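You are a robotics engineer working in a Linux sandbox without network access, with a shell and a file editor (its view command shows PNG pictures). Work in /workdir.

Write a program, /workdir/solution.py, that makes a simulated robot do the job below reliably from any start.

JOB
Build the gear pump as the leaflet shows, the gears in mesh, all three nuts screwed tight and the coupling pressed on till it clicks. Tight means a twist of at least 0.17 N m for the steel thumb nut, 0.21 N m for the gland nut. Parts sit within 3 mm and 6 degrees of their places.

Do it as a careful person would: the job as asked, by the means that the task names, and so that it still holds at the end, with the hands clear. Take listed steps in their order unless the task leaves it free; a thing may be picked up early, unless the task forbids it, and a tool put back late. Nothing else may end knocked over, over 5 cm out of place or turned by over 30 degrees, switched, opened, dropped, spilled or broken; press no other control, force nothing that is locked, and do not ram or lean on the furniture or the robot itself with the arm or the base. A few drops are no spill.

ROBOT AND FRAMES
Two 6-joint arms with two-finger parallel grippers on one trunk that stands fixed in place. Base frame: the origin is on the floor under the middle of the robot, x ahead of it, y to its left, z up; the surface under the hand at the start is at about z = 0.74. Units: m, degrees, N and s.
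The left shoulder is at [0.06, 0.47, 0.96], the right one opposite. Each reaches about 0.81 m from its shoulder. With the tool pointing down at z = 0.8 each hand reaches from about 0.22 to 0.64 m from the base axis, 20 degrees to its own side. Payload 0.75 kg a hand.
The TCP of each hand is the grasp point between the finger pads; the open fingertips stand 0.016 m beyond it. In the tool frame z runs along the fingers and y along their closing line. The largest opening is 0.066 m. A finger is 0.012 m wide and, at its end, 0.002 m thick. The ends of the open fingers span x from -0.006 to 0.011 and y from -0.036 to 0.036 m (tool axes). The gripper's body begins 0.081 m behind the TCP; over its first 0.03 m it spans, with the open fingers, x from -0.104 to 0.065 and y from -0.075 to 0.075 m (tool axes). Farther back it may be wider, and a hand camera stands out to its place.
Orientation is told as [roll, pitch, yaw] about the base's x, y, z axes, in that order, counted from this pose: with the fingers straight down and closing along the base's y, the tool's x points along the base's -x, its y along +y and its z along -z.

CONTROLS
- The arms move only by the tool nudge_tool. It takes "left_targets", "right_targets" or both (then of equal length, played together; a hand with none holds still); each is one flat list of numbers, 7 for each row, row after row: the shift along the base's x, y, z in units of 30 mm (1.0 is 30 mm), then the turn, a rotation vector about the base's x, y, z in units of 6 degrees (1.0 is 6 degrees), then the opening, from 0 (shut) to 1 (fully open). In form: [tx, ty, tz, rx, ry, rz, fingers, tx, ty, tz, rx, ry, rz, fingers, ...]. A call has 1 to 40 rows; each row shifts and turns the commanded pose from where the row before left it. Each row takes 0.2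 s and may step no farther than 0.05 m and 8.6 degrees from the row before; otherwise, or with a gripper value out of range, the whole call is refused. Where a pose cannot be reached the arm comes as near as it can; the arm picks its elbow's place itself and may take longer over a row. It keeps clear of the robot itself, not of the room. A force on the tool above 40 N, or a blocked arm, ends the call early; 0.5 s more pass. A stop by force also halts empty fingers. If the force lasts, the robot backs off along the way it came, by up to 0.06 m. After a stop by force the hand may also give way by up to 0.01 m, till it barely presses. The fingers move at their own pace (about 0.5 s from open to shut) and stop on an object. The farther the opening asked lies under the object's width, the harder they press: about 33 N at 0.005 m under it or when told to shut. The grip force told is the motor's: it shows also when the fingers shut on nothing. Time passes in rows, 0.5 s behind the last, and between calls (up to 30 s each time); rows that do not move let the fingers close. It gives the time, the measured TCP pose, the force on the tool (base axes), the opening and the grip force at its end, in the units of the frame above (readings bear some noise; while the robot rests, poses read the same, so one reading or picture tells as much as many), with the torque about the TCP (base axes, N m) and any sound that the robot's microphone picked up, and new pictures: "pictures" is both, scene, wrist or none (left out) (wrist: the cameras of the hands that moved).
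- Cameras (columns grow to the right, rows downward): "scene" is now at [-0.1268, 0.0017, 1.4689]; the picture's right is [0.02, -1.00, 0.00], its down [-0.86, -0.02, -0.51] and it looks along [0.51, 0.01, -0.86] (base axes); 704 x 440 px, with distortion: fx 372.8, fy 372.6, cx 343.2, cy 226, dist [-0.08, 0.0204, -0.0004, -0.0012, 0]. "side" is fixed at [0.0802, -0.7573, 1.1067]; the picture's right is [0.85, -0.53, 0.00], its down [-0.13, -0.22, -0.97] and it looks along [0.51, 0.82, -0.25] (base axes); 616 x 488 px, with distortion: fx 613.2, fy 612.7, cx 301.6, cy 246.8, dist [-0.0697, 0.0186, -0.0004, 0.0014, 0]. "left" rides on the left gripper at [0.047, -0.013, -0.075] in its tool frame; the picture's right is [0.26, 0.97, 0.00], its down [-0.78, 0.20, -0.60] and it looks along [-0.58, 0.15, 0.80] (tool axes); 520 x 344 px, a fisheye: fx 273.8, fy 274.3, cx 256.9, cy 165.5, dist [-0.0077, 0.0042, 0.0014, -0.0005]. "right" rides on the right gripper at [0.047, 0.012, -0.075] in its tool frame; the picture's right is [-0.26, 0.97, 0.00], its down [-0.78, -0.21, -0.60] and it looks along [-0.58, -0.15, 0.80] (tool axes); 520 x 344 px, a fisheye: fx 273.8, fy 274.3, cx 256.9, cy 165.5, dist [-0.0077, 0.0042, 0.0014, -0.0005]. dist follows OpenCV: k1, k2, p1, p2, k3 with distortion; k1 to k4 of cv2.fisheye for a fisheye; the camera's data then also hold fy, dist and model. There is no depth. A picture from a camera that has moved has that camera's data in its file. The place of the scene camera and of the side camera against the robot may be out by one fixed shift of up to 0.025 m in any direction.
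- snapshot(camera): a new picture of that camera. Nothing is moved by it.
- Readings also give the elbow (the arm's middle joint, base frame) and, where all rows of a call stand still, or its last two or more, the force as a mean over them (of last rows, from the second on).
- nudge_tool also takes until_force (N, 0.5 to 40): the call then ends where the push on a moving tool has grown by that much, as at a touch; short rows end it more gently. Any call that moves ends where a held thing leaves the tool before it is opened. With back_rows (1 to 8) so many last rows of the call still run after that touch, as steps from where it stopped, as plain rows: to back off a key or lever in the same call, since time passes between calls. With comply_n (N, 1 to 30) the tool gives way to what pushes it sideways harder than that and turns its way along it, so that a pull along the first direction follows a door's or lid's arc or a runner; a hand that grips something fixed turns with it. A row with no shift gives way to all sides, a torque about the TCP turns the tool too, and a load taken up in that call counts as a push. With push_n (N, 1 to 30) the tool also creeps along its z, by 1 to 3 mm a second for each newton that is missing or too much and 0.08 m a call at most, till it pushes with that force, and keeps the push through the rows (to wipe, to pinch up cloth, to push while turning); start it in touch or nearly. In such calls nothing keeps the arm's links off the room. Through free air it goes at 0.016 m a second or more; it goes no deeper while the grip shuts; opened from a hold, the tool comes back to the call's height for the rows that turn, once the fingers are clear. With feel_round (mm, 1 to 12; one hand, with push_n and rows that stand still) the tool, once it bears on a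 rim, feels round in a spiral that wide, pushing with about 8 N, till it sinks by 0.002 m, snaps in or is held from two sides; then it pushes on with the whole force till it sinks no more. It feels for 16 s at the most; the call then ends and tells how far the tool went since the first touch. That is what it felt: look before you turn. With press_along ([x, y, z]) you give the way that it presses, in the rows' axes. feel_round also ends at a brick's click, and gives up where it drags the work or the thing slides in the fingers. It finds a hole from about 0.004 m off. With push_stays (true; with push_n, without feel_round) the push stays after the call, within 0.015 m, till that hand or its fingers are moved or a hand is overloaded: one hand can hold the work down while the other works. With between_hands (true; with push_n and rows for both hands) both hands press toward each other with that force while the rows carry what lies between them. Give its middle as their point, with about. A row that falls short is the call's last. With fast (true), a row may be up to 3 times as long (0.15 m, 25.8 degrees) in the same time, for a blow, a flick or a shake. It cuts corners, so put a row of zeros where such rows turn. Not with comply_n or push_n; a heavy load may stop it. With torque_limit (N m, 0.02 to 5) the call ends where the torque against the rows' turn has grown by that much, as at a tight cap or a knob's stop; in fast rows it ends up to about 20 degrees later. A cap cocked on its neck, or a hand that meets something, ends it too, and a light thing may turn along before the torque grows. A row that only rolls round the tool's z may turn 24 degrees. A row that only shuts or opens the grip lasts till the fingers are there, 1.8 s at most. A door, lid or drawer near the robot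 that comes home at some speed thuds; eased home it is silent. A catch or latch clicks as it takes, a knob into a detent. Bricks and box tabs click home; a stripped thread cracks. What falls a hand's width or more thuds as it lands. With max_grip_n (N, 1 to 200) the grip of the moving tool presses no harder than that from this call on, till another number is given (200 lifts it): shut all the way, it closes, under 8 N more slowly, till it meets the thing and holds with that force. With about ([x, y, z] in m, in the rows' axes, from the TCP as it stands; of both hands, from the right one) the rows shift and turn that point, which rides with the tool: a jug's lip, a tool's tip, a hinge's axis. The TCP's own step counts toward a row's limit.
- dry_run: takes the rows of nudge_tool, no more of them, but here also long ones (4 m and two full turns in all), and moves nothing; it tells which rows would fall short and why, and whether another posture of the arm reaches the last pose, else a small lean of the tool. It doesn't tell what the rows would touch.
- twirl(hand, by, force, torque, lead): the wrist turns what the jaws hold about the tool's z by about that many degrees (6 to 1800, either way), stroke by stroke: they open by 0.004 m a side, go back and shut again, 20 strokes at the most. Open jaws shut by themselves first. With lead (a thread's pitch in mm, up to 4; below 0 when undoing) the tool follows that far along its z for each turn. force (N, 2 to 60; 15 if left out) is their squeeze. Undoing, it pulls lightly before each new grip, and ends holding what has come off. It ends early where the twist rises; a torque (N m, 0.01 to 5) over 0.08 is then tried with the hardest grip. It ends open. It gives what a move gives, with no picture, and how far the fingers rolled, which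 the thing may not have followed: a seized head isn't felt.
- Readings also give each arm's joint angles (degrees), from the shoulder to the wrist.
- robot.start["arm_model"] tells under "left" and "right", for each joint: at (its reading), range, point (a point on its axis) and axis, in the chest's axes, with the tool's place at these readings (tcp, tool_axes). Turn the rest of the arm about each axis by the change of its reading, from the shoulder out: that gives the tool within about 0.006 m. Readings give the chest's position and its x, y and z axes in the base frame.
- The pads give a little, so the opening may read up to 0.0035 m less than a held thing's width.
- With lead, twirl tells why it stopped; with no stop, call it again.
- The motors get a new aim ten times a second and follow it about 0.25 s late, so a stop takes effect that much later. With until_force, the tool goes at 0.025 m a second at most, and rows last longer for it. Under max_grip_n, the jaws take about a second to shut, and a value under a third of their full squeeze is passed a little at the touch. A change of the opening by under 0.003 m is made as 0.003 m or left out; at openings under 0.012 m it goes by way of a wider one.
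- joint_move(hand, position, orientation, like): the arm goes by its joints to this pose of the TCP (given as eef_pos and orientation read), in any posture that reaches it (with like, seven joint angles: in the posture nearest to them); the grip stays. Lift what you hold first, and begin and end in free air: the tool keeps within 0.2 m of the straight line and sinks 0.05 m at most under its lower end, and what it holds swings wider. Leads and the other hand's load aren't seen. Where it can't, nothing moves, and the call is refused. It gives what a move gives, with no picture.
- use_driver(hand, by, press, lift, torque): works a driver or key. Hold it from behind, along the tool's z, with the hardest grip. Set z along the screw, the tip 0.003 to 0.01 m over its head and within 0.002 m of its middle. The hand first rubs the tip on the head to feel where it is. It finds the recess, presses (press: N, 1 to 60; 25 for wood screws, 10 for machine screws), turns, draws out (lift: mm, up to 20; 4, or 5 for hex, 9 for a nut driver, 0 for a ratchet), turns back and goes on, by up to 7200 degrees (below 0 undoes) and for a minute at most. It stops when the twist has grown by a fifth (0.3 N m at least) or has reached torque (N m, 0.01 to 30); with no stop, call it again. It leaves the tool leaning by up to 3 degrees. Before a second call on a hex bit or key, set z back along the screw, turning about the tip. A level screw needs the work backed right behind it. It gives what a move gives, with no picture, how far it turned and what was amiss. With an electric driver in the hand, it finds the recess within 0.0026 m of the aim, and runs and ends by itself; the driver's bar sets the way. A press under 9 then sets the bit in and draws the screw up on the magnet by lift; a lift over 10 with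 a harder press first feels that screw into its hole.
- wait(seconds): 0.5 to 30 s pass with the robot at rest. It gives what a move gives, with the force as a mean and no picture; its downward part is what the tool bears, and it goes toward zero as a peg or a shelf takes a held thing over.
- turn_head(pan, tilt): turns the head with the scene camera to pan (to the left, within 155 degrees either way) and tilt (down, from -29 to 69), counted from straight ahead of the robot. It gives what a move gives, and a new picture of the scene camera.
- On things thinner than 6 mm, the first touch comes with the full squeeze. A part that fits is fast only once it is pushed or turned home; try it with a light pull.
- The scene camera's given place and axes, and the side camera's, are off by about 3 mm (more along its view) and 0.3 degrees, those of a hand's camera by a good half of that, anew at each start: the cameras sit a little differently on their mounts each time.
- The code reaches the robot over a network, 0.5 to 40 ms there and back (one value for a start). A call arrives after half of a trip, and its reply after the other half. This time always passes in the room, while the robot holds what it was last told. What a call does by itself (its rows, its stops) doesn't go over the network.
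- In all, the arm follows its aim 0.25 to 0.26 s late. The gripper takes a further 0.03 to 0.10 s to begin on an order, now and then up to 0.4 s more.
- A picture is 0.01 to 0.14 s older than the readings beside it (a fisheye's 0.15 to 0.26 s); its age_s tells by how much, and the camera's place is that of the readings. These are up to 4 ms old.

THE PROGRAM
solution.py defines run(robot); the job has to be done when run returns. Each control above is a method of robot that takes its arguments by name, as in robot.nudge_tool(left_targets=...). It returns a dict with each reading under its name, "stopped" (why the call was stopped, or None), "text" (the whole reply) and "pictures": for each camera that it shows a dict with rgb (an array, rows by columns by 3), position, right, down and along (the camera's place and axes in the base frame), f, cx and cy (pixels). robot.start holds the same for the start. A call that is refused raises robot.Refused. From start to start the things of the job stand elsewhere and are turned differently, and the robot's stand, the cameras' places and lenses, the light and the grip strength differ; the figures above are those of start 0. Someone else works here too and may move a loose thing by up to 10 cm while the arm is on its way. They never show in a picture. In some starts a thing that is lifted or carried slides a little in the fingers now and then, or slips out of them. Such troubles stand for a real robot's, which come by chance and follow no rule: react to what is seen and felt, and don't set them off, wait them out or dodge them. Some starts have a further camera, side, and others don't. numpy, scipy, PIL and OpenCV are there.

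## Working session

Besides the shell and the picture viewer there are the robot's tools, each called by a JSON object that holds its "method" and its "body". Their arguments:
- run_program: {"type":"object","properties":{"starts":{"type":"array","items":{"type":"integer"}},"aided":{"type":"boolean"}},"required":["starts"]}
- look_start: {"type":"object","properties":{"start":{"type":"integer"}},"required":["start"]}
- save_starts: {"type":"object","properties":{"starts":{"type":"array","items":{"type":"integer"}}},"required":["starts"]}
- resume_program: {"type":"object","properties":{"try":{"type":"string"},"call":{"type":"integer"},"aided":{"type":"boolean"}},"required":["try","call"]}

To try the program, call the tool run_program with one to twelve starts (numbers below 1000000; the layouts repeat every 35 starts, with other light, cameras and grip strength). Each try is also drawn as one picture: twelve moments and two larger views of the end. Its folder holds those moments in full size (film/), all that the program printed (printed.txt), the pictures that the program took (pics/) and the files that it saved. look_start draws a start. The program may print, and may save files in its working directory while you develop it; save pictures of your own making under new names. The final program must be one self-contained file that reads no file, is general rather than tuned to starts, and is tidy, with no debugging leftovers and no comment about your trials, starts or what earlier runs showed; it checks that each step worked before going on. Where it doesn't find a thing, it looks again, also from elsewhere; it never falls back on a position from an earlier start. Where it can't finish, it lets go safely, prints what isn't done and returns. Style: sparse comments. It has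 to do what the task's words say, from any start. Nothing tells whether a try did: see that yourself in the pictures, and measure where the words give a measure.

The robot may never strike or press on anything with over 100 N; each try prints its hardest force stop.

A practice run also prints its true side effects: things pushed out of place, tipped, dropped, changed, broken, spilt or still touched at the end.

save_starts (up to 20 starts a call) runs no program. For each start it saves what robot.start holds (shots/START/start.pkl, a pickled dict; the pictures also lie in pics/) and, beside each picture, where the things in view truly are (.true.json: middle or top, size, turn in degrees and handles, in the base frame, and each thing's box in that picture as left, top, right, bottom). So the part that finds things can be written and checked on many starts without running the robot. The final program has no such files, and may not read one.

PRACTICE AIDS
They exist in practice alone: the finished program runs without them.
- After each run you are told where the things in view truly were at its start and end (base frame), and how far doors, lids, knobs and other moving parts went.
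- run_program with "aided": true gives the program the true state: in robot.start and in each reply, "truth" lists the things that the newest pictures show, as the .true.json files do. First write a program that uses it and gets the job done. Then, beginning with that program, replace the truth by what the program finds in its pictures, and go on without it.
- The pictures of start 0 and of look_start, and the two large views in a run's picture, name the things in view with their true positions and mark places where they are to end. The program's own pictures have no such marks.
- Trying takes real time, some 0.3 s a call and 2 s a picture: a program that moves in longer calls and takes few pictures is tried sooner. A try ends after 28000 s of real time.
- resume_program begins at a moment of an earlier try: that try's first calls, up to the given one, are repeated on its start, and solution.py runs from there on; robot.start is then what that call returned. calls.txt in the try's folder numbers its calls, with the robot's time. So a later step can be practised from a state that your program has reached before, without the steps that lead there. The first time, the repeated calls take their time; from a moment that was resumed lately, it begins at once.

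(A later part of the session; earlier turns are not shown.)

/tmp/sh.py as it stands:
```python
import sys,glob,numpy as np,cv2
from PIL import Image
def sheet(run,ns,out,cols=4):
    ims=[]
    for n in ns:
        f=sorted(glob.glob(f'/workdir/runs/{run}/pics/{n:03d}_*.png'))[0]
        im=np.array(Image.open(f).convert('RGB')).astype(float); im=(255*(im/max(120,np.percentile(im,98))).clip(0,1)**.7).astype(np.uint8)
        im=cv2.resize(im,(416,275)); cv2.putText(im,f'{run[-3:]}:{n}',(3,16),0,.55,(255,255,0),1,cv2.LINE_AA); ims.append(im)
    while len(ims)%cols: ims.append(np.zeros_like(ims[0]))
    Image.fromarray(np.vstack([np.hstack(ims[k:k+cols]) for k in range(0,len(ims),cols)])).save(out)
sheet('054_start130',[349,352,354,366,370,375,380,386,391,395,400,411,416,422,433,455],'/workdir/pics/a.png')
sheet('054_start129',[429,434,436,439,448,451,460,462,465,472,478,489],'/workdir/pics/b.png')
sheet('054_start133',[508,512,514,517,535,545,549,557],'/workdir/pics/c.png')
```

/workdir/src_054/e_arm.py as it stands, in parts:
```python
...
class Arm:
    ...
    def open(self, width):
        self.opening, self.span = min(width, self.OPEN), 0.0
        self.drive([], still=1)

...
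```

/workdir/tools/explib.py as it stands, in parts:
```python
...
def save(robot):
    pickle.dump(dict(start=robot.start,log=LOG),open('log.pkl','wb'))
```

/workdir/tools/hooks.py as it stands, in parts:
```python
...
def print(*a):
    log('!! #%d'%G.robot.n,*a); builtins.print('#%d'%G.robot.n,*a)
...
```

View /workdir/pics/a.png

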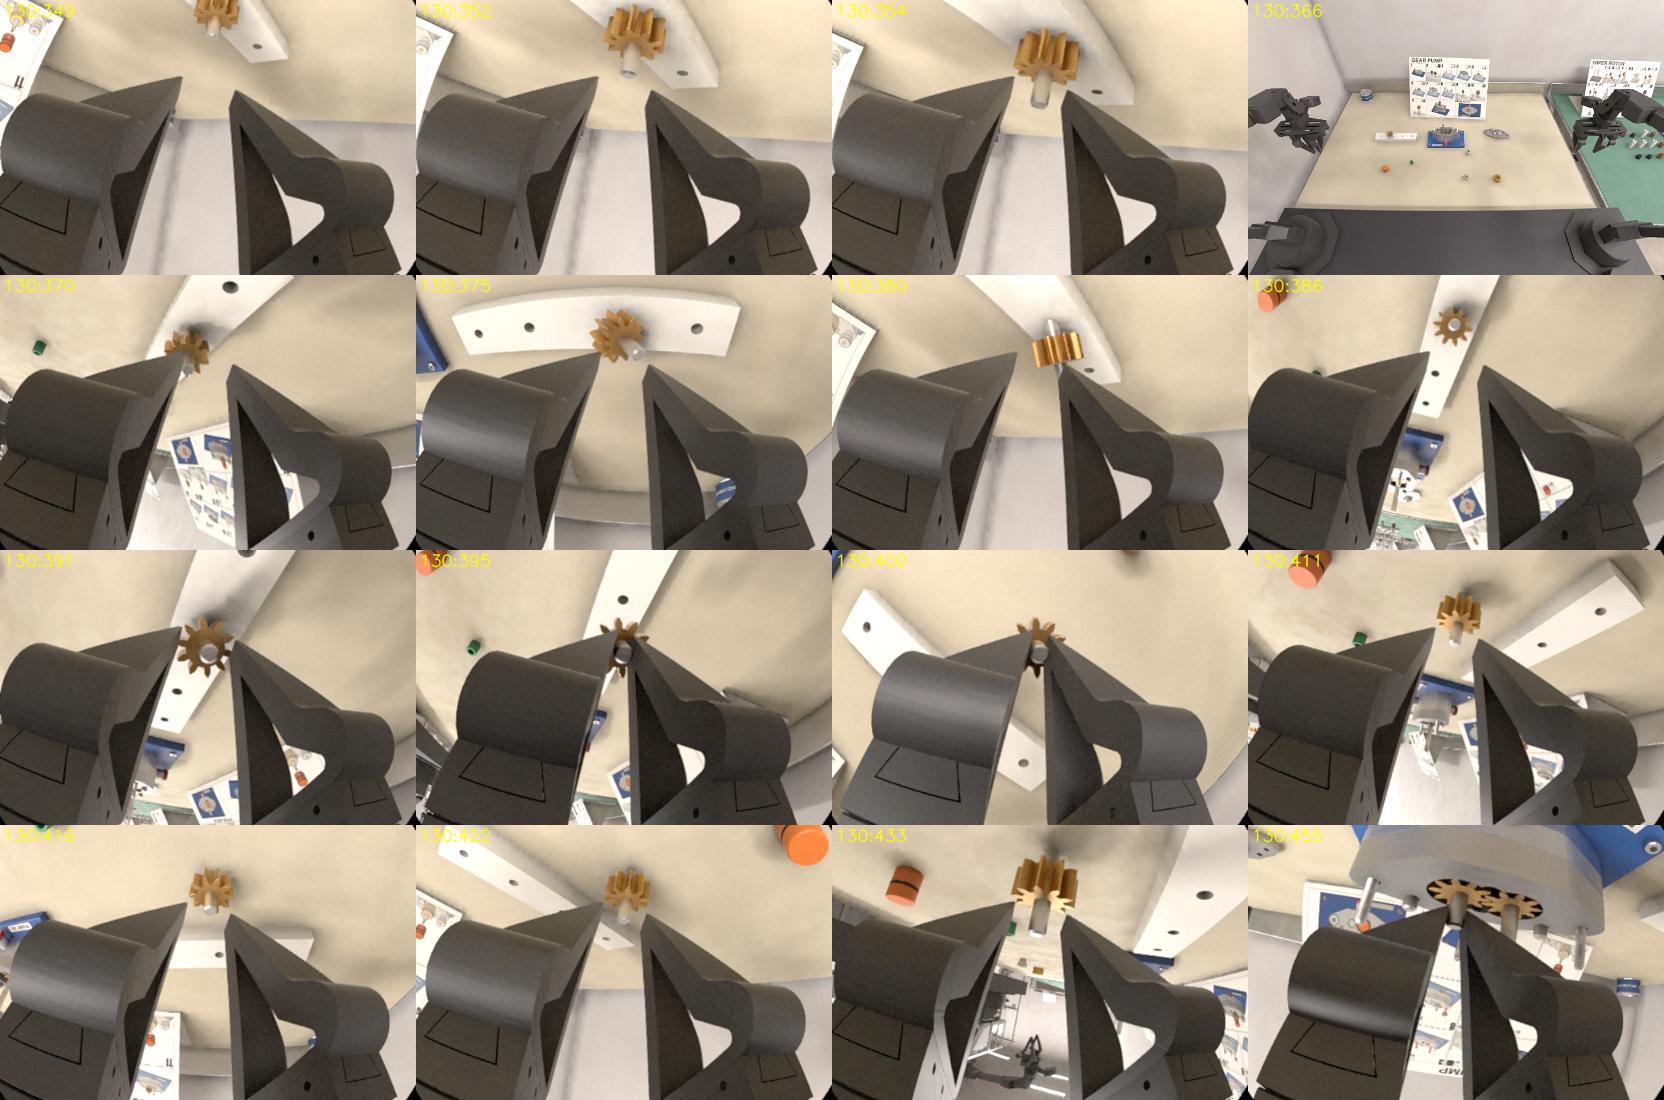

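View /workdir/pics/b.png

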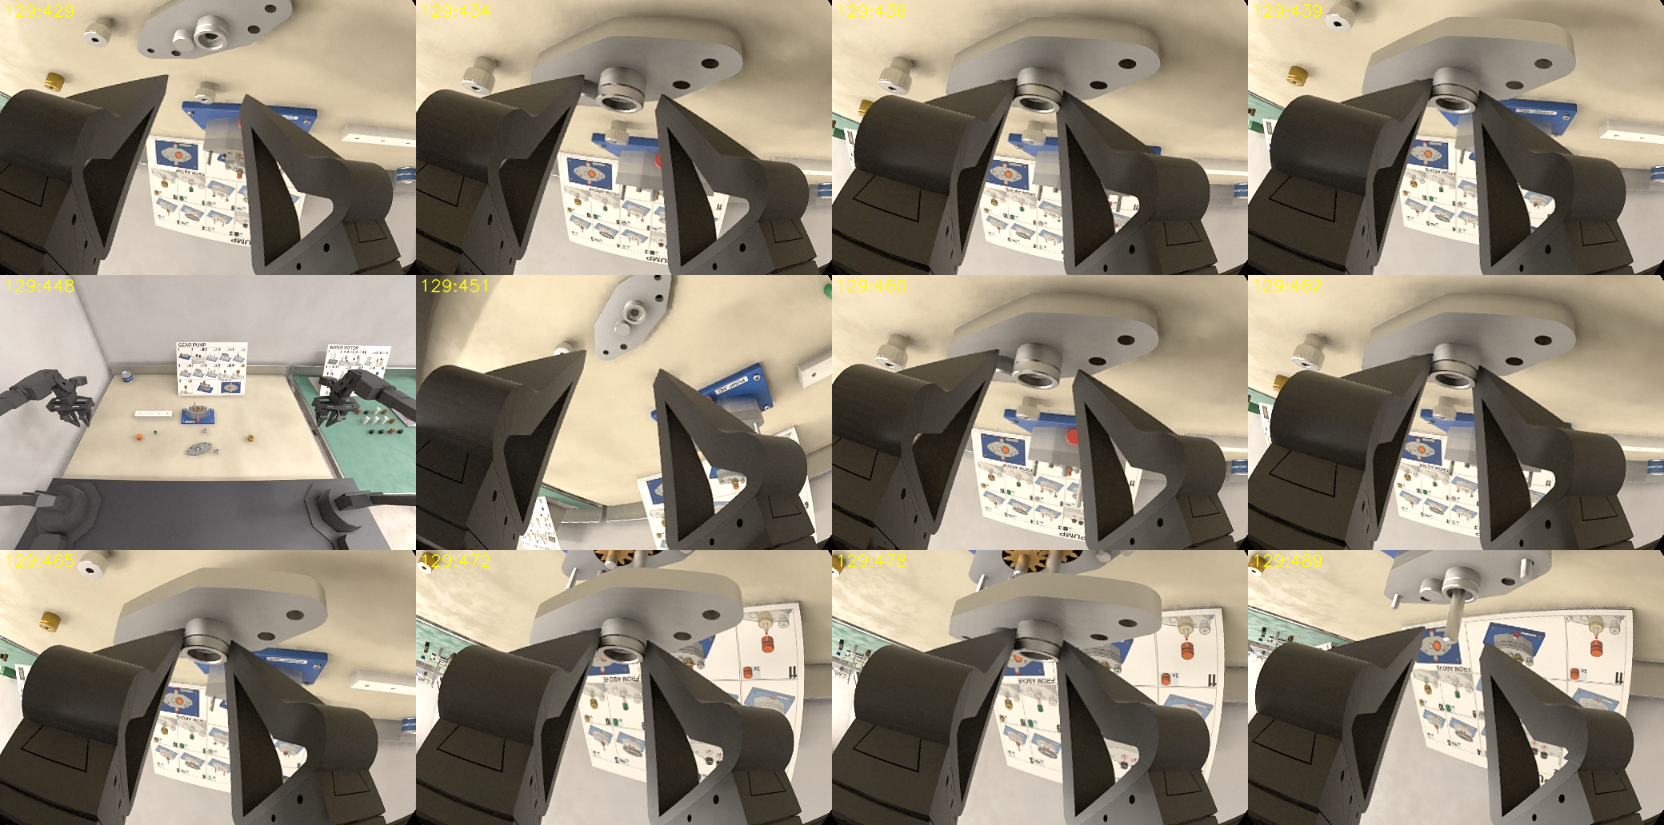

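View /workdir/pics/c.png

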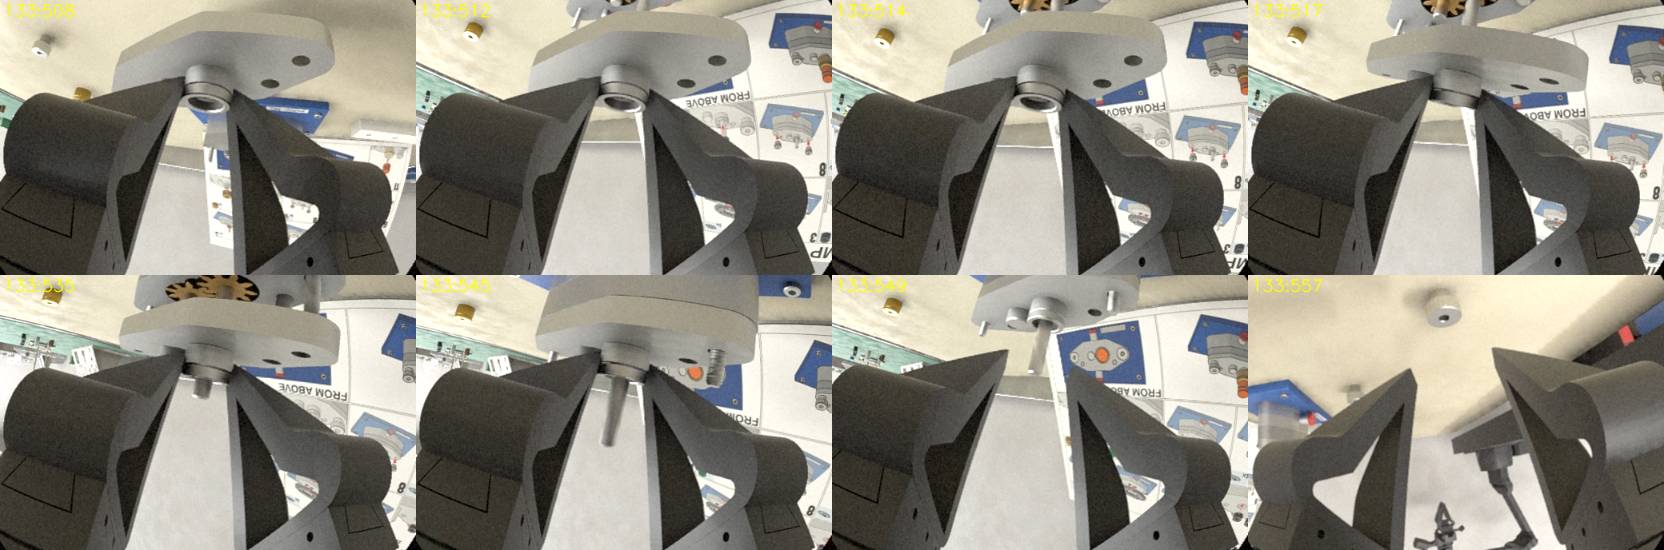

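{"method": "run_program", "body": {"starts": [134,135,136,137,138,139,140,141,142,143,144,179], "aided": false}}

```text
start 134: the program ran to its end; ended at 1712 s after 1099 calls; force stops 0; side effects: none; picture: runs/055_start134/film.png
truly, at the start (base frame, m): dowel pin middle [0.585, 0.25, 0.76], turned -90.0 degrees; dowel pin middle [0.585, 0.202, 0.76], turned -90.0 degrees; carbon bush middle [0.484, 0.128, 0.747], turned -64.0 degrees; carbon bush middle [0.425, 0.176, 0.747], turned -61.0 degrees; gear case middle [0.516, -0.173, 0.748], turned -89.0 degrees; drive gear middle [0.585, 0.364, 0.785], turned -79.0 degrees; idler gear middle [0.585, 0.304, 0.766], turned -79.0 degrees; pump cover middle [0.614, -0.192, 0.752], turned -78.0 degrees; shaft seal middle [0.372, 0.287, 0.747], turned -129.0 degrees; steel thumb nut middle [0.359, -0.106, 0.75], turned -81.0 degrees; steel thumb nut middle [0.442, -0.072, 0.75], turned -70.0 degrees; gland nut middle [0.36, -0.256, 0.75], turned -103.0 degrees; shaft coupling middle [0.499, 0.4, 0.752], turned -115.0 degrees
truly, at the end (base frame, m): dowel pin middle [0.589, 0.066, 0.787], turned 169.0 degrees; dowel pin middle [0.589, -0.006, 0.787], turned 170.0 degrees; carbon bush middle [0.575, 0.042, 0.775], turned -136.0 degrees; carbon bush middle [0.575, 0.017, 0.775], turned -134.0 degrees; gear case middle [0.575, 0.03, 0.79], turned -90.0 degrees; drive gear middle [0.575, 0.042, 0.811], turned 174.0 degrees; idler gear middle [0.575, 0.017, 0.792], turned -123.0 degrees; pump cover middle [0.575, 0.029, 0.81], turned -91.0 degrees; shaft seal middle [0.575, 0.042, 0.824], turned 147.0 degrees; steel thumb nut middle [0.575, -0.024, 0.818], turned -170.0 degrees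; steel thumb nut middle [0.575, 0.084, 0.818], turned -87.0 degrees; gland nut middle [0.575, 0.042, 0.825], turned -3.0 degrees; shaft coupling middle [0.575, 0.042, 0.851], turned 141.0 degrees
gear case: the left hand holds nothing
the pump is built

start 135: the program ran to its end; ended at 1598 s after 996 calls; force stops 0; side effects: none; picture: runs/055_start135/film.png
truly, at the start (base frame, m): dowel pin middle [0.585, 0.25, 0.76], turned -90.0 degrees; dowel pin middle [0.585, 0.202, 0.76], turned -90.0 degrees; carbon bush middle [0.446, 0.198, 0.747], turned -67.0 degrees; carbon bush middle [0.448, 0.232, 0.747], turned -87.0 degrees; gear case middle [0.511, -0.156, 0.748], turned -86.0 degrees; drive gear middle [0.585, 0.364, 0.785], turned -79.0 degrees; idler gear middle [0.585, 0.304, 0.766], turned -79.0 degrees; pump cover middle [0.639, -0.129, 0.752], turned -129.0 degrees; shaft seal middle [0.519, 0.294, 0.747], turned -85.0 degrees; steel thumb nut middle [0.377, -0.057, 0.75], turned -118.0 degrees; steel thumb nut middle [0.512, -0.26, 0.75], turned -89.0 degrees; gland nut middle [0.336, -0.16, 0.75], turned -128.0 degrees; shaft coupling middle [0.358, 0.246, 0.752], turned -121.0 degrees
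truly, at the end (base frame, m): dowel pin middle [0.589, 0.066, 0.787], turned 168.0 degrees; dowel pin middle [0.589, -0.006, 0.787], turned 178.0 degrees; carbon bush middle [0.575, 0.043, 0.775], turned 21.0 degrees; carbon bush middle [0.575, 0.018, 0.775], turned -2.0 degrees; gear case middle [0.574, 0.03, 0.79], turned -90.0 degrees; drive gear middle [0.575, 0.043, 0.811], turned -50.0 degrees; idler gear middle [0.575, 0.018, 0.792], turned -148.0 degrees; pump cover middle [0.574, 0.031, 0.81], turned -90.0 degrees; shaft seal middle [0.574, 0.043, 0.824], turned -42.0 degrees; steel thumb nut middle [0.575, 0.084, 0.818], turned -92.0 degrees; steel thumb nut middle [0.575, -0.024, 0.818], turned 170.0 degrees; gland nut middle [0.575, 0.043, 0.825], turned -125.0 degrees; shaft coupling middle [0.575, 0.043, 0.851], turned -67.0 degrees
the pump is built

start 136: the program ran to its end; ended at 1558 s after 985 calls; force stops 0; side effects: none; picture: runs/055_start136/film.png
truly, at the start (base frame, m): dowel pin middle [0.585, 0.25, 0.76], turned -90.0 degrees; dowel pin middle [0.585, 0.202, 0.76], turned -90.0 degrees; carbon bush middle [0.51, 0.065, 0.747], turned -54.0 degrees; carbon bush middle [0.359, 0.127, 0.747], turned -73.0 degrees; gear case middle [0.493, -0.203, 0.748], turned -92.0 degrees; drive gear middle [0.585, 0.364, 0.785], turned -79.0 degrees; idler gear middle [0.585, 0.304, 0.766], turned -79.0 degrees; pump cover middle [0.688, -0.189, 0.752], turned -90.0 degrees; shaft seal middle [0.411, 0.234, 0.747], turned -86.0 degrees; steel thumb nut middle [0.39, -0.063, 0.75], turned -88.0 degrees; steel thumb nut middle [0.551, -0.207, 0.75], turned -93.0 degrees; gland nut middle [0.308, -0.178, 0.75],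 turned -77.0 degrees; shaft coupling middle [0.413, 0.322, 0.752], turned -122.0 degrees
truly, at the end (base frame, m): dowel pin middle [0.589, 0.066, 0.786], turned 169.0 degrees; dowel pin middle [0.589, -0.006, 0.786], turned -170.0 degrees; carbon bush middle [0.575, 0.042, 0.775], turned -80.0 degrees; carbon bush middle [0.575, 0.018, 0.775], turned 28.0 degrees; gear case middle [0.575, 0.03, 0.79], turned -90.0 degrees; drive gear middle [0.575, 0.042, 0.811], turned -54.0 degrees; idler gear middle [0.575, 0.017, 0.792], turned -146.0 degrees; pump cover middle [0.575, 0.03, 0.81], turned -90.0 degrees; shaft seal middle [0.575, 0.042, 0.824], turned -22.0 degrees; steel thumb nut middle [0.575, 0.084, 0.818], turned -68.0 degrees; steel thumb nut middle [0.575, -0.024, 0.818], turned -169.0 degrees; gland nut middle [0.575, 0.042, 0.825], turned -70.0 degrees; shaft coupling middle [0.575, 0.042, 0.851], turned -83.0 degrees
the pump is built

start 137: the program ran to its end; ended at 1546 s after 1016 calls; force stops 0; side effects: none; picture: runs/055_start137/film.png
truly, at the start (base frame, m): dowel pin middle [0.585, 0.25, 0.76], turned -90.0 degrees; dowel pin middle [0.585, 0.202, 0.76], turned -90.0 degrees; carbon bush middle [0.496, 0.198, 0.747], turned -89.0 degrees; carbon bush middle [0.588, 0.133, 0.747], turned -91.0 degrees; gear case middle [0.512, -0.214, 0.748], turned -103.0 degrees; drive gear middle [0.585, 0.364, 0.785], turned -79.0 degrees; idler gear middle [0.585, 0.304, 0.766], turned -79.0 degrees; pump cover middle [0.635, -0.126, 0.752], turned -131.0 degrees; shaft seal middle [0.444, 0.241, 0.747], turned -117.0 degrees; steel thumb nut middle [0.38, -0.069, 0.75], turned -54.0 degrees; steel thumb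 nut middle [0.396, -0.208, 0.75], turned -79.0 degrees; gland nut middle [0.318, -0.114, 0.75], turned -109.0 degrees; shaft coupling middle [0.373, 0.277, 0.752], turned -106.0 degrees
truly, at the end (base frame, m): dowel pin middle [0.589, 0.066, 0.786], turned 169.0 degrees; dowel pin middle [0.589, -0.006, 0.786], turned 179.0 degrees; carbon bush middle [0.575, 0.018, 0.775], turned -161.0 degrees; gear case middle [0.575, 0.03, 0.79], turned -90.0 degrees; drive gear middle [0.575, 0.043, 0.811], turned -28.0 degrees; idler gear middle [0.575, 0.018, 0.792], turned 10.0 degrees; pump cover middle [0.575, 0.03, 0.81], turned -90.0 degrees; shaft seal middle [0.575, 0.043, 0.824], turned -57.0 degrees; steel thumb nut middle [0.575, 0.084, 0.818], turned -36.0 degrees; steel thumb nut middle [0.575, -0.024, 0.818], turned -157.0 degrees; gland nut middle [0.575, 0.043, 0.825], turned -87.0 degrees; shaft coupling middle [0.575, 0.043, 0.851], turned -50.0 degrees
the pump is built

start 138: the program ran to its end; ended at 1631 s after 1020 calls; force stops 0; side effects: none; picture: runs/055_start138/film.png
truly, at the start (base frame, m): dowel pin middle [0.585, 0.25, 0.76], turned -90.0 degrees; dowel pin middle [0.585, 0.202, 0.76], turned -90.0 degrees; carbon bush middle [0.462, 0.172, 0.747], turned -90.0 degrees; carbon bush middle [0.403, 0.167, 0.747], turned -126.0 degrees; gear case middle [0.51, -0.167, 0.748], turned -97.0 degrees; drive gear middle [0.585, 0.364, 0.785], turned -79.0 degrees; idler gear middle [0.585, 0.304, 0.766], turned -79.0 degrees; pump cover middle [0.668, -0.103, 0.752], turned -111.0 degrees; shaft seal middle [0.463, 0.317, 0.747], turned -92.0 degrees; steel thumb nut middle [0.432, -0.122, 0.75], turned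 -102.0 degrees; steel thumb nut middle [0.481, -0.06, 0.75], turned -64.0 degrees; gland nut middle [0.501, -0.303, 0.75], turned -100.0 degrees; shaft coupling middle [0.379, 0.253, 0.752], turned -85.0 degrees
truly, at the end (base frame, m): dowel pin middle [0.589, 0.066, 0.786], turned 169.0 degrees; dowel pin middle [0.589, -0.006, 0.786], turned 174.0 degrees; carbon bush middle [0.575, 0.017, 0.775], turned -5.0 degrees; carbon bush middle [0.575, 0.042, 0.775], turned -21.0 degrees; gear case middle [0.575, 0.03, 0.79], turned -90.0 degrees; drive gear middle [0.575, 0.042, 0.811], turned -51.0 degrees; idler gear middle [0.575, 0.017, 0.792], turned -148.0 degrees; pump cover middle [0.575, 0.03, 0.81], turned -90.0 degrees; shaft seal middle [0.575, 0.043, 0.824], turned -51.0 degrees; steel thumb nut middle [0.575, -0.024, 0.818], turned -83.0 degrees; steel thumb nut middle [0.575, 0.084, 0.818], turned -80.0 degrees; gland nut middle [0.575, 0.042, 0.825], turned -12.0 degrees; shaft coupling middle [0.575, 0.042, 0.851], turned -34.0 degrees
the pump is built

start 139: the program ran to its end; ended at 1698 s after 1069 calls; force stops 0; side effects: none; picture: runs/055_start139/film.png
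truly, at the start (base frame, m): dowel pin middle [0.585, 0.25, 0.76], turned -90.0 degrees; dowel pin middle [0.585, 0.202, 0.76], turned -90.0 degrees; carbon bush middle [0.5, 0.108, 0.747], turned -70.0 degrees; carbon bush middle [0.536, 0.142, 0.747], turned -97.0 degrees; gear case middle [0.503, -0.152, 0.748], turned -93.0 degrees; drive gear middle [0.585, 0.364, 0.785], turned -79.0 degrees; idler gear middle [0.585, 0.304, 0.766], turned -79.0 degrees; pump cover middle [0.663, -0.105, 0.752], turned -124.0 degrees; shaft seal middle [0.488, 0.332, 0.747], turned -79.0 degrees; steel thumb nut middle [0.382, -0.14, 0.75], turned -123.0 degrees; steel thumb nut middle [0.449, -0.05, 0.75], turned -53.0 degrees; gland nut middle [0.493, -0.267, 0.75], turned -86.0 degrees; shaft coupling middle [0.518, 0.396, 0.752], turned -92.0 degrees
truly, at the end (base frame, m): dowel pin middle [0.589, 0.066, 0.787], turned 169.0 degrees; dowel pin middle [0.589, -0.006, 0.786], turned -169.0 degrees; carbon bush middle [0.575, 0.018, 0.775], turned -134.0 degrees; carbon bush middle [0.575, 0.043, 0.775], turned -60.0 degrees; gear case middle [0.575, 0.031, 0.79], turned -90.0 degrees; drive gear middle [0.575, 0.043, 0.811], turned -34.0 degrees; idler gear middle [0.575, 0.018, 0.792], turned -127.0 degrees; pump cover middle [0.575, 0.03, 0.81], turned -90.0 degrees; shaft seal middle [0.575, 0.043, 0.824], turned -30.0 degrees; steel thumb nut middle [0.575, -0.024, 0.818], turned 144.0 degrees; steel thumb nut middle [0.575, 0.084, 0.818], turned -56.0 degrees; gland nut middle [0.575, 0.043, 0.825], turned 20.0 degrees; shaft coupling middle [0.575, 0.043, 0.851], turned -50.0 degrees
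cover: the cover isn't where it was
the pump is built

start 140: the program ran to its end; ended at 1755 s after 1114 calls; force stops 0; side effects: none; picture: runs/055_start140/film.png
truly, at the start (base frame, m): dowel pin middle [0.585, 0.25, 0.76], turned -90.0 degrees; dowel pin middle [0.585, 0.202, 0.76], turned -90.0 degrees; carbon bush middle [0.416, 0.087, 0.747], turned -119.0 degrees; carbon bush middle [0.363, 0.126, 0.747], turned -54.0 degrees; gear case middle [0.494, -0.177, 0.748], turned -93.0 degrees; drive gear middle [0.585, 0.364, 0.785], turned -79.0 degrees; idler gear middle [0.585, 0.304, 0.766], turned -79.0 degrees; pump cover middle [0.658, -0.192, 0.752], turned -77.0 degrees; shaft seal middle [0.473, 0.183, 0.747], turned -88.0 degrees; steel thumb nut middle [0.388, -0.088, 0.75], turned -84.0 degrees; steel thumb nut middle [0.313, -0.071, 0.75], turned -68.0 degrees; gland nut middle [0.362, -0.218, 0.75], turned -69.0 degrees; shaft coupling middle [0.389, 0.285, 0.752], turned -64.0 degrees
truly, at the end (base frame, m): dowel pin middle [0.589, 0.066, 0.787], turned 169.0 degrees; dowel pin middle [0.589, -0.006, 0.787], turned 169.0 degrees; carbon bush middle [0.575, 0.017, 0.775], turned 178.0 degrees; carbon bush middle [0.575, 0.042, 0.775], turned 51.0 degrees; gear case middle [0.575, 0.03, 0.79], turned -90.0 degrees; drive gear middle [0.575, 0.042, 0.811], turned -169.0 degrees; idler gear middle [0.575, 0.017, 0.792], turned 7.0 degrees; pump cover middle [0.574, 0.029, 0.81], turned -90.0 degrees; shaft seal middle [0.574, 0.042, 0.824], turned -154.0 degrees; steel thumb nut middle [0.575, -0.024, 0.818], turned -71.0 degrees; steel thumb nut middle [0.575, 0.084, 0.818], turned -27.0 degrees;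 gland nut middle [0.574, 0.042, 0.825], turned 145.0 degrees; shaft coupling middle [0.575, 0.042, 0.851], turned 9.0 degrees
gear case: the left hand holds nothing
gland nut: the left hand holds nothing
the pump is built

start 141: the program ran to its end; ended at 1705 s after 1080 calls; force stops 0; side effects: none; picture: runs/055_start141/film.png
truly, at the start (base frame, m): dowel pin middle [0.585, 0.25, 0.76], turned -90.0 degrees; dowel pin middle [0.585, 0.202, 0.76], turned -90.0 degrees; carbon bush middle [0.387, 0.159, 0.747], turned -94.0 degrees; carbon bush middle [0.509, 0.17, 0.747], turned -68.0 degrees; gear case middle [0.494, -0.134, 0.748], turned -99.0 degrees; drive gear middle [0.585, 0.364, 0.785], turned -79.0 degrees; idler gear middle [0.585, 0.304, 0.766], turned -79.0 degrees; pump cover middle [0.642, -0.192, 0.752], turned -85.0 degrees; shaft seal middle [0.517, 0.283, 0.747], turned -63.0 degrees; steel thumb nut middle [0.422, -0.124, 0.75], turned -103.0 degrees; steel thumb nut middle [0.359, -0.165, 0.75], turned -108.0 degrees; gland nut middle [0.358, -0.248, 0.75], turned -76.0 degrees; shaft coupling middle [0.405, 0.337, 0.752], turned -57.0 degrees
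truly, at the end (base frame, m): dowel pin middle [0.589, 0.066, 0.786], turned 169.0 degrees; dowel pin middle [0.589, -0.006, 0.787], turned 177.0 degrees; carbon bush middle [0.575, 0.018, 0.775], turned -145.0 degrees; carbon bush middle [0.575, 0.042, 0.775], turned -165.0 degrees; gear case middle [0.575, 0.03, 0.79], turned -90.0 degrees; drive gear middle [0.575, 0.043, 0.811], turned -168.0 degrees; idler gear middle [0.575, 0.018, 0.792], turned -137.0 degrees; pump cover middle [0.575, 0.03, 0.81], turned -90.0 degrees; shaft seal middle [0.574, 0.043, 0.824], turned -140.0 degrees; steel thumb nut middle [0.575, 0.084, 0.818], turned -94.0 degrees; steel thumb nut middle [0.575, -0.024, 0.818], turned 124.0 degrees; gland nut middle [0.575, 0.042, 0.825], turned 0.0 degrees; shaft coupling middle [0.575, 0.043, 0.851], turned -140.0 degrees
bush: the bush isn't where it was
the pump is built

start 142: the program ran to its end; ended at 1655 s after 1034 calls; force stops 0; side effects: none; picture: runs/055_start142/film.png
truly, at the start (base frame, m): dowel pin middle [0.585, 0.25, 0.76], turned -90.0 degrees; dowel pin middle [0.585, 0.202, 0.76], turned -90.0 degrees; carbon bush middle [0.459, 0.083, 0.747], turned -53.0 degrees; carbon bush middle [0.53, 0.208, 0.747], turned -87.0 degrees; gear case middle [0.513, -0.19, 0.748], turned -94.0 degrees; drive gear middle [0.585, 0.364, 0.785], turned -79.0 degrees; idler gear middle [0.585, 0.304, 0.766], turned -79.0 degrees; pump cover middle [0.65, -0.183, 0.752], turned -86.0 degrees; shaft seal middle [0.451, 0.297, 0.747], turned -87.0 degrees; steel thumb nut middle [0.412, -0.001, 0.75], turned -94.0 degrees; steel thumb nut middle [0.371, -0.17, 0.75], turned -62.0 degrees; gland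 nut middle [0.409, -0.269, 0.75], turned -129.0 degrees; shaft coupling middle [0.403, 0.265, 0.752], turned -78.0 degrees
truly, at the end (base frame, m): dowel pin middle [0.589, 0.066, 0.786], turned 168.0 degrees; dowel pin middle [0.589, -0.006, 0.786], turned 171.0 degrees; carbon bush middle [0.575, 0.042, 0.775], turned -90.0 degrees; carbon bush middle [0.575, 0.018, 0.775], turned -154.0 degrees; gear case middle [0.574, 0.03, 0.79], turned -90.0 degrees; drive gear middle [0.575, 0.043, 0.811], turned -168.0 degrees; idler gear middle [0.575, 0.018, 0.792], turned 7.0 degrees; pump cover middle [0.575, 0.03, 0.81], turned -90.0 degrees; shaft seal middle [0.575, 0.043, 0.824], turned -166.0 degrees; steel thumb nut middle [0.575, 0.084, 0.818], turned -149.0 degrees; steel thumb nut middle [0.575, -0.024, 0.818], turned -77.0 degrees; gland nut middle [0.575, 0.043, 0.825], turned 104.0 degrees; shaft coupling middle [0.575, 0.043, 0.851], turned -147.0 degrees
the pump is built

start 143: the program ran to its end; ended at 1632 s after 1062 calls; force stops 0; side effects: none; picture: runs/055_start143/film.png
truly, at the start (base frame, m): dowel pin middle [0.585, 0.25, 0.76], turned -90.0 degrees; dowel pin middle [0.585, 0.202, 0.76], turned -90.0 degrees; carbon bush middle [0.485, 0.192, 0.747], turned -87.0 degrees; carbon bush middle [0.388, 0.162, 0.747], turned -67.0 degrees; gear case middle [0.531, -0.182, 0.748], turned -92.0 degrees; drive gear middle [0.585, 0.364, 0.785], turned -79.0 degrees; idler gear middle [0.585, 0.304, 0.766], turned -79.0 degrees; pump cover middle [0.664, -0.125, 0.752], turned -94.0 degrees; shaft seal middle [0.513, 0.331, 0.747], turned -117.0 degrees; steel thumb nut middle [0.373, -0.042, 0.75],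 turned -81.0 degrees; steel thumb nut middle [0.378, -0.132, 0.75], turned -64.0 degrees; gland nut middle [0.34, -0.197, 0.75], turned -99.0 degrees; shaft coupling middle [0.359, 0.23, 0.752], turned -80.0 degrees
truly, at the end (base frame, m): dowel pin middle [0.589, 0.066, 0.787], turned 169.0 degrees; dowel pin middle [0.589, -0.006, 0.787], turned 169.0 degrees; carbon bush middle [0.575, 0.017, 0.775], turned -152.0 degrees; carbon bush middle [0.575, 0.042, 0.775], turned -103.0 degrees; gear case middle [0.575, 0.03, 0.79], turned -90.0 degrees; drive gear middle [0.575, 0.042, 0.811], turned -169.0 degrees; idler gear middle [0.575, 0.017, 0.792], turned 7.0 degrees; pump cover middle [0.575, 0.03, 0.81], turned -90.0 degrees; shaft seal middle [0.575, 0.042, 0.824], turned 156.0 degrees; steel thumb nut middle [0.575, 0.084, 0.818], turned -119.0 degrees; steel thumb nut middle [0.575, -0.024, 0.818], turned -149.0 degrees; gland nut middle [0.575, 0.042, 0.825], turned -30.0 degrees; shaft coupling middle [0.575, 0.042, 0.851], turned 3.0 degrees
the pump is built

start 144: the program ran to its end; ended at 1609 s after 1017 calls; force stops 0; side effects: none; picture: runs/055_start144/film.png
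truly, at the start (base frame, m): dowel pin middle [0.585, 0.25, 0.76], turned -90.0 degrees; dowel pin middle [0.585, 0.202, 0.76], turned -90.0 degrees; carbon bush middle [0.575, 0.151, 0.747], turned -97.0 degrees; carbon bush middle [0.409, 0.178, 0.747], turned -98.0 degrees; gear case middle [0.507, -0.213, 0.748], turned -103.0 degrees; drive gear middle [0.585, 0.364, 0.785], turned -79.0 degrees; idler gear middle [0.585, 0.304, 0.766], turned -79.0 degrees; pump cover middle [0.625, -0.217, 0.752], turned -81.0 degrees; shaft seal middle [0.441, 0.31, 0.747], turned -107.0 degrees; steel thumb nut middle [0.417, -0.064, 0.75], turned -68.0 degrees; steel thumb nut middle [0.495, -0.09, 0.75], turned -57.0 degrees; gland nut middle [0.318, -0.166, 0.75], turned -97.0 degrees; shaft coupling middle [0.422, 0.229, 0.752], turned -72.0 degrees
truly, at the end (base frame, m): dowel pin middle [0.589, 0.066, 0.787], turned 168.0 degrees; dowel pin middle [0.589, -0.006, 0.786], turned 172.0 degrees; carbon bush middle [0.575, 0.042, 0.775], turned -115.0 degrees; carbon bush middle [0.575, 0.018, 0.775], turned -25.0 degrees; gear case middle [0.575, 0.031, 0.79], turned -90.0 degrees; drive gear middle [0.575, 0.042, 0.811], turned -23.0 degrees; idler gear middle [0.575, 0.017, 0.792], turned 5.0 degrees; pump cover middle [0.575, 0.03, 0.81], turned -90.0 degrees; shaft seal middle [0.575, 0.043, 0.824], turned -54.0 degrees; steel thumb nut middle [0.575, 0.084, 0.818], turned -66.0 degrees; steel thumb nut middle [0.575, -0.024, 0.818], turned -35.0 degrees; gland nut middle [0.575, 0.042, 0.825], turned -86.0 degrees; shaft coupling middle [0.575, 0.042, 0.851], turned -10.0 degrees
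the pump is built

start 179: the program ran to its end; ended at 1626 s after 1036 calls; force stops 0; side effects: none; picture: runs/055_start179/film.png
truly, at the start (base frame, m): dowel pin middle [0.585, 0.25, 0.76], turned -90.0 degrees; dowel pin middle [0.585, 0.202, 0.76], turned -90.0 degrees; carbon bush middle [0.575, 0.151, 0.747], turned -97.0 degrees; carbon bush middle [0.409, 0.178, 0.747], turned -98.0 degrees; gear case middle [0.507, -0.213, 0.748], turned -103.0 degrees; drive gear middle [0.585, 0.364, 0.785], turned -79.0 degrees; idler gear middle [0.585, 0.304, 0.766], turned -79.0 degrees; pump cover middle [0.625, -0.217, 0.752], turned -81.0 degrees; shaft seal middle [0.441, 0.311, 0.747], turned -107.0 degrees; steel thumb nut middle [0.417, -0.064, 0.75], turned -68.0 degrees; steel thumb nut middle [0.495, -0.09, 0.75], turned -57.0 degrees; gland nut middle [0.318, -0.165, 0.75], turned -97.0 degrees; shaft coupling middle [0.421, 0.229, 0.752], turned -72.0 degrees
truly, at the end (base frame, m): dowel pin middle [0.589, 0.066, 0.786], turned 168.0 degrees; dowel pin middle [0.589, -0.006, 0.787], turned -173.0 degrees; carbon bush middle [0.575, 0.043, 0.775], turned -127.0 degrees; carbon bush middle [0.575, 0.018, 0.775], turned -40.0 degrees; gear case middle [0.575, 0.03, 0.79], turned -90.0 degrees; drive gear middle [0.576, 0.043, 0.811], turned -49.0 degrees; idler gear middle [0.575, 0.018, 0.792], turned -150.0 degrees; pump cover middle [0.575, 0.03, 0.81], turned -90.0 degrees; shaft seal middle [0.576, 0.043, 0.824], turned -53.0 degrees; steel thumb nut middle [0.575, 0.084, 0.818], turned -65.0 degrees; steel thumb nut middle [0.575, -0.024, 0.818], turned -36.0 degrees; gland nut middle [0.575, 0.043, 0.825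], turned -90.0 degrees; shaft coupling middle [0.576, 0.043, 0.851], turned -14.0 degrees
the pump is built
```

```bash
cd /workdir; cmp solution.py /tmp/final_054.py && cmp solution.py runs/055_start137/solution.py && echo "same file"; for s in 137 134 140; do echo == $s; ls runs/055_start$s/pics/*.png | xargs -n1 basename | sort -n | tr '\n' ' ' | sed 's/\.png//g; s/_left/L/g; s/_right/R/g; s/_scene/S/g'; echo; done
python3 - <<'E'
yaws={134:(174,-123),135:(-50,-148),136:(-54,-146),137:(-28,10),138:(-51,-148),139:(-34,-127),140:(-169,7),141:(-168,-137),142:(-168,7),143:(-169,7),144:(-23,5),179:(-49,-150)}
print('mesh offset:',{k:(a+b)%36-18 for k,(a,b) in yaws.items()})
E
```

```text
same file
== 137
000L 000R 000S 000_side 008S 012R 016R 020R 023R 027R 035L 039L 043L 046L 050L 054L 059L 063L 065L 070L 076L 080L 090L 095L 101L 104L 107L 111L 117L 120L 127L 132L 137L 141L 143L 148L 153L 157L 170L 175L 179L 184L 187L 189L 194L 200L 203L 212L 216L 221S 224R 228R 232R 234R 236R 239R 244R 256L 260L 263L 265L 267L 271L 275L 277L 281L 285L 287L 296L 301L 306L 309L 311L 315L 321L 324L 332L 337L 342L 345L 347L 352L 357L 360L 368L 372L 376S 379R 383R 386R 388R 390R 402R 406R 409R 411R 413R 417R 421R 433L 437L 440L 442L 444L 447L 451L 453L 460L 469L 473L 481R 484R 486R 490R 495R 498R 505R 510R 533R 551R 570R 589R 607R 626R 654R 685R 701L 704L 707L 712L 717L 720L 725L 729L 752L 771L 789L 808L 835L 866L 872L 875L 877L 881L 887L 890L 903L 907L 912L 915L 917L 922L 927L 930L 937L 942L 963L 982L 1006L 1037L 1043L 1046L 1048L 1052L 1057L 1060L 1068L 1077L 
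== 134
000L 000R 000S 000_side 008S 012R 016R 020R 023R 027R 036L 040L 044L 047L 051L 055L 060L 064L 066L 071L 077L 081L 087L 091L 097L 101L 103L 108L 114L 117L 124L 129L 135L 138L 140L 145L 150L 154L 164L 168L 174L 177L 179L 184L 189L 193L 201L 206L 210S 213R 218R 221R 223R 225R 228R 233R 246L 250L 253L 256L 258L 269S 272L 276L 279L 282L 284L 287L 291L 293L 301L 305L 307L 322L 326L 332L 335L 337L 342L 347L 351L 359L 363L 369L 372L 374L 378L 383L 386L 399L 403L 407S 410R 414R 417R 419R 421R 432R 436R 439R 441R 443R 446R 451R 462L 466L 470L 472L 474L 477L 481L 483L 489L 503L 507L 514R 517R 520R 524R 529R 532R 547R 555R 559R 582R 601R 619R 638R 657R 675R 700R 731R 747L 751L 753L 757L 762L 765L 772L 776L 799L 817L 836L 858L 888L 919L 925L 928L 930L 934L 939L 942L 955L 959L 963S 967R 970R 972R 977R 982R 994L 997L 999L 1003L 1008L 1012L 1021L 1025L 1046L 1065L 1095L 1126L 1132L 1135L 1137L 1141L 1146L 1149L 1153L 1162L 
== 140
000L 000R 000S 000_side 008S 012R 016R 020R 023R 027R 035L 039L 043L 046L 050L 054L 059L 063L 065L 070L 076L 080L 086L 091L 097L 100L 103L 107L 113L 116L 123L 128L 134L 137L 139L 144L 149L 153L 161L 165L 171L 174L 176L 181L 186L 189L 199L 204L 208S 211R 215R 219R 221R 223R 226R 231R 243L 247L 250L 253L 255L 266S 269L 273L 276L 279L 281L 284L 288L 290L 296L 298L 306L 310L 316L 319L 321L 327L 332L 335L 343L 348L 353L 356L 358L 362L 368L 371L 380L 385L 389S 392R 396R 399R 401R 403R 415R 419R 422R 424R 426R 429R 434R 445L 450L 453L 455L 457L 460L 464L 466L 471L 483L 487L 494R 497R 500R 504R 509R 512R 520R 524R 547R 566R 585R 603R 622R 641R 665R 696R 727L 730L 732L 737L 742L 746L 752L 756L 778L 796L 815L 840L 870L 899L 902L 904L 909L 914L 917L 928L 932L 936S 940R 943R 945R 949R 954R 966L 969L 971L 983S 987R 992R 997R 1004L 1007L 1009L 1014L 1019L 1022L 1030L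 1035L 1056L 1075L 1105L 1136L 1142L 1145L 1147L 1151L 1156L 1159L 1168L 1177L 
mesh offset: {134: -3, 135: 0, 136: -2, 137: 0, 138: -1, 139: 1, 140: 0, 141: 1, 142: 1, 143: 0, 144: 0, 179: -1}
```

View /workdir/runs/055_start137/film.png

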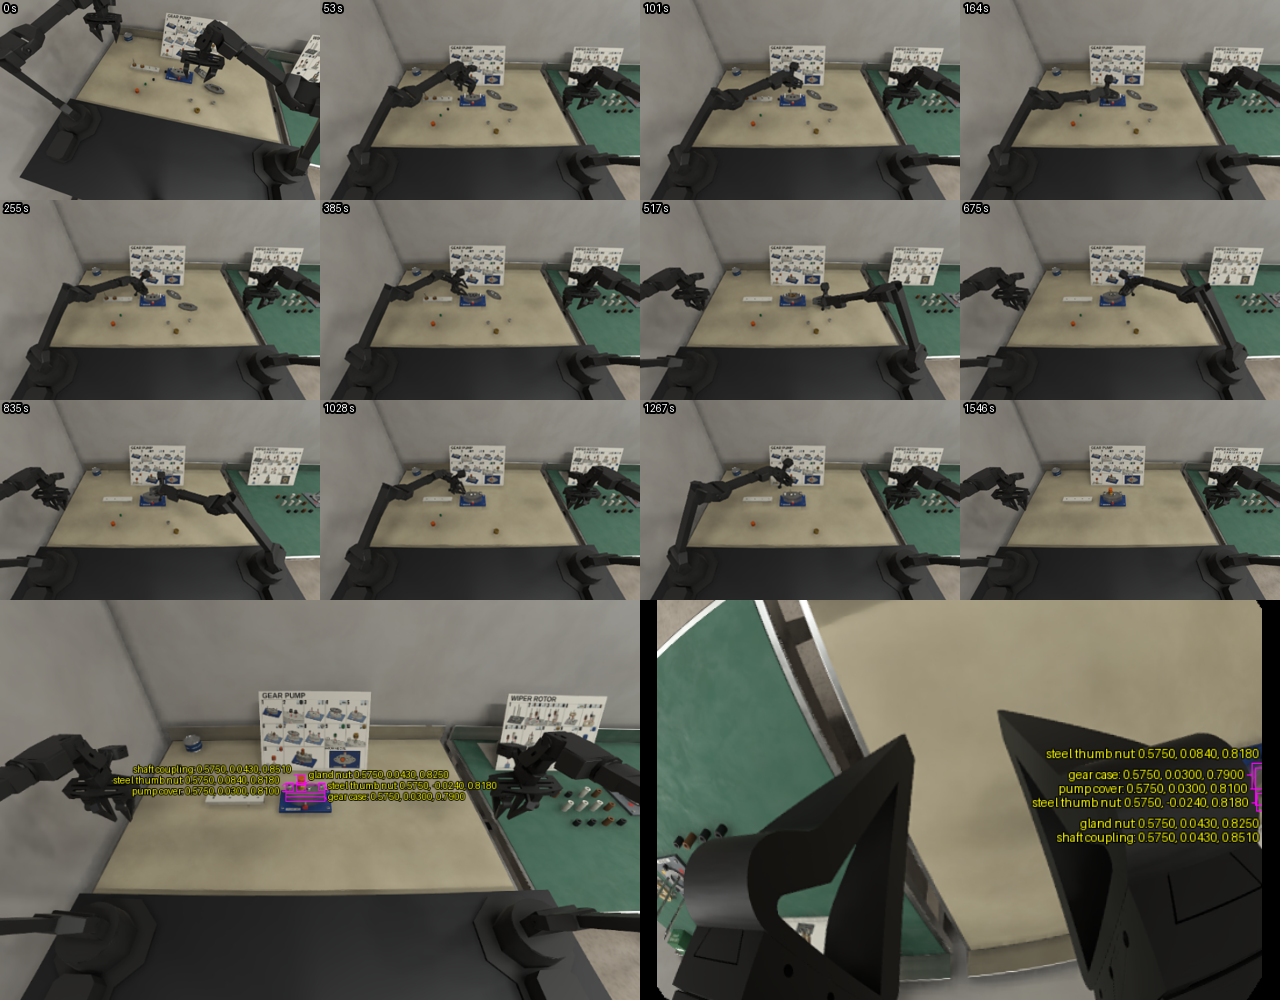

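```bash
cd /workdir; sed -i '/^sheet(/d' /tmp/sh.py; cat >> /tmp/sh.py <<'E'
sheet('055_start137',[90,117,120,132,137,157,179,216],'/workdir/pics/a.png')
import os
sheet('055_start134',[253,256,258,269,272,284,287,307],'/tmp/b1.png')
sheet('055_start140',[250,253,255,266,269,281,284,310,966,969,971,983,987,997,1014,1035],'/tmp/b2.png')
Image.fromarray(np.vstack([np.array(Image.open(f)) for f in('/tmp/b1.png','/tmp/b2.png')])).save('/workdir/pics/b.png')
E
python3 /tmp/sh.py
```

```text
(no output)
```

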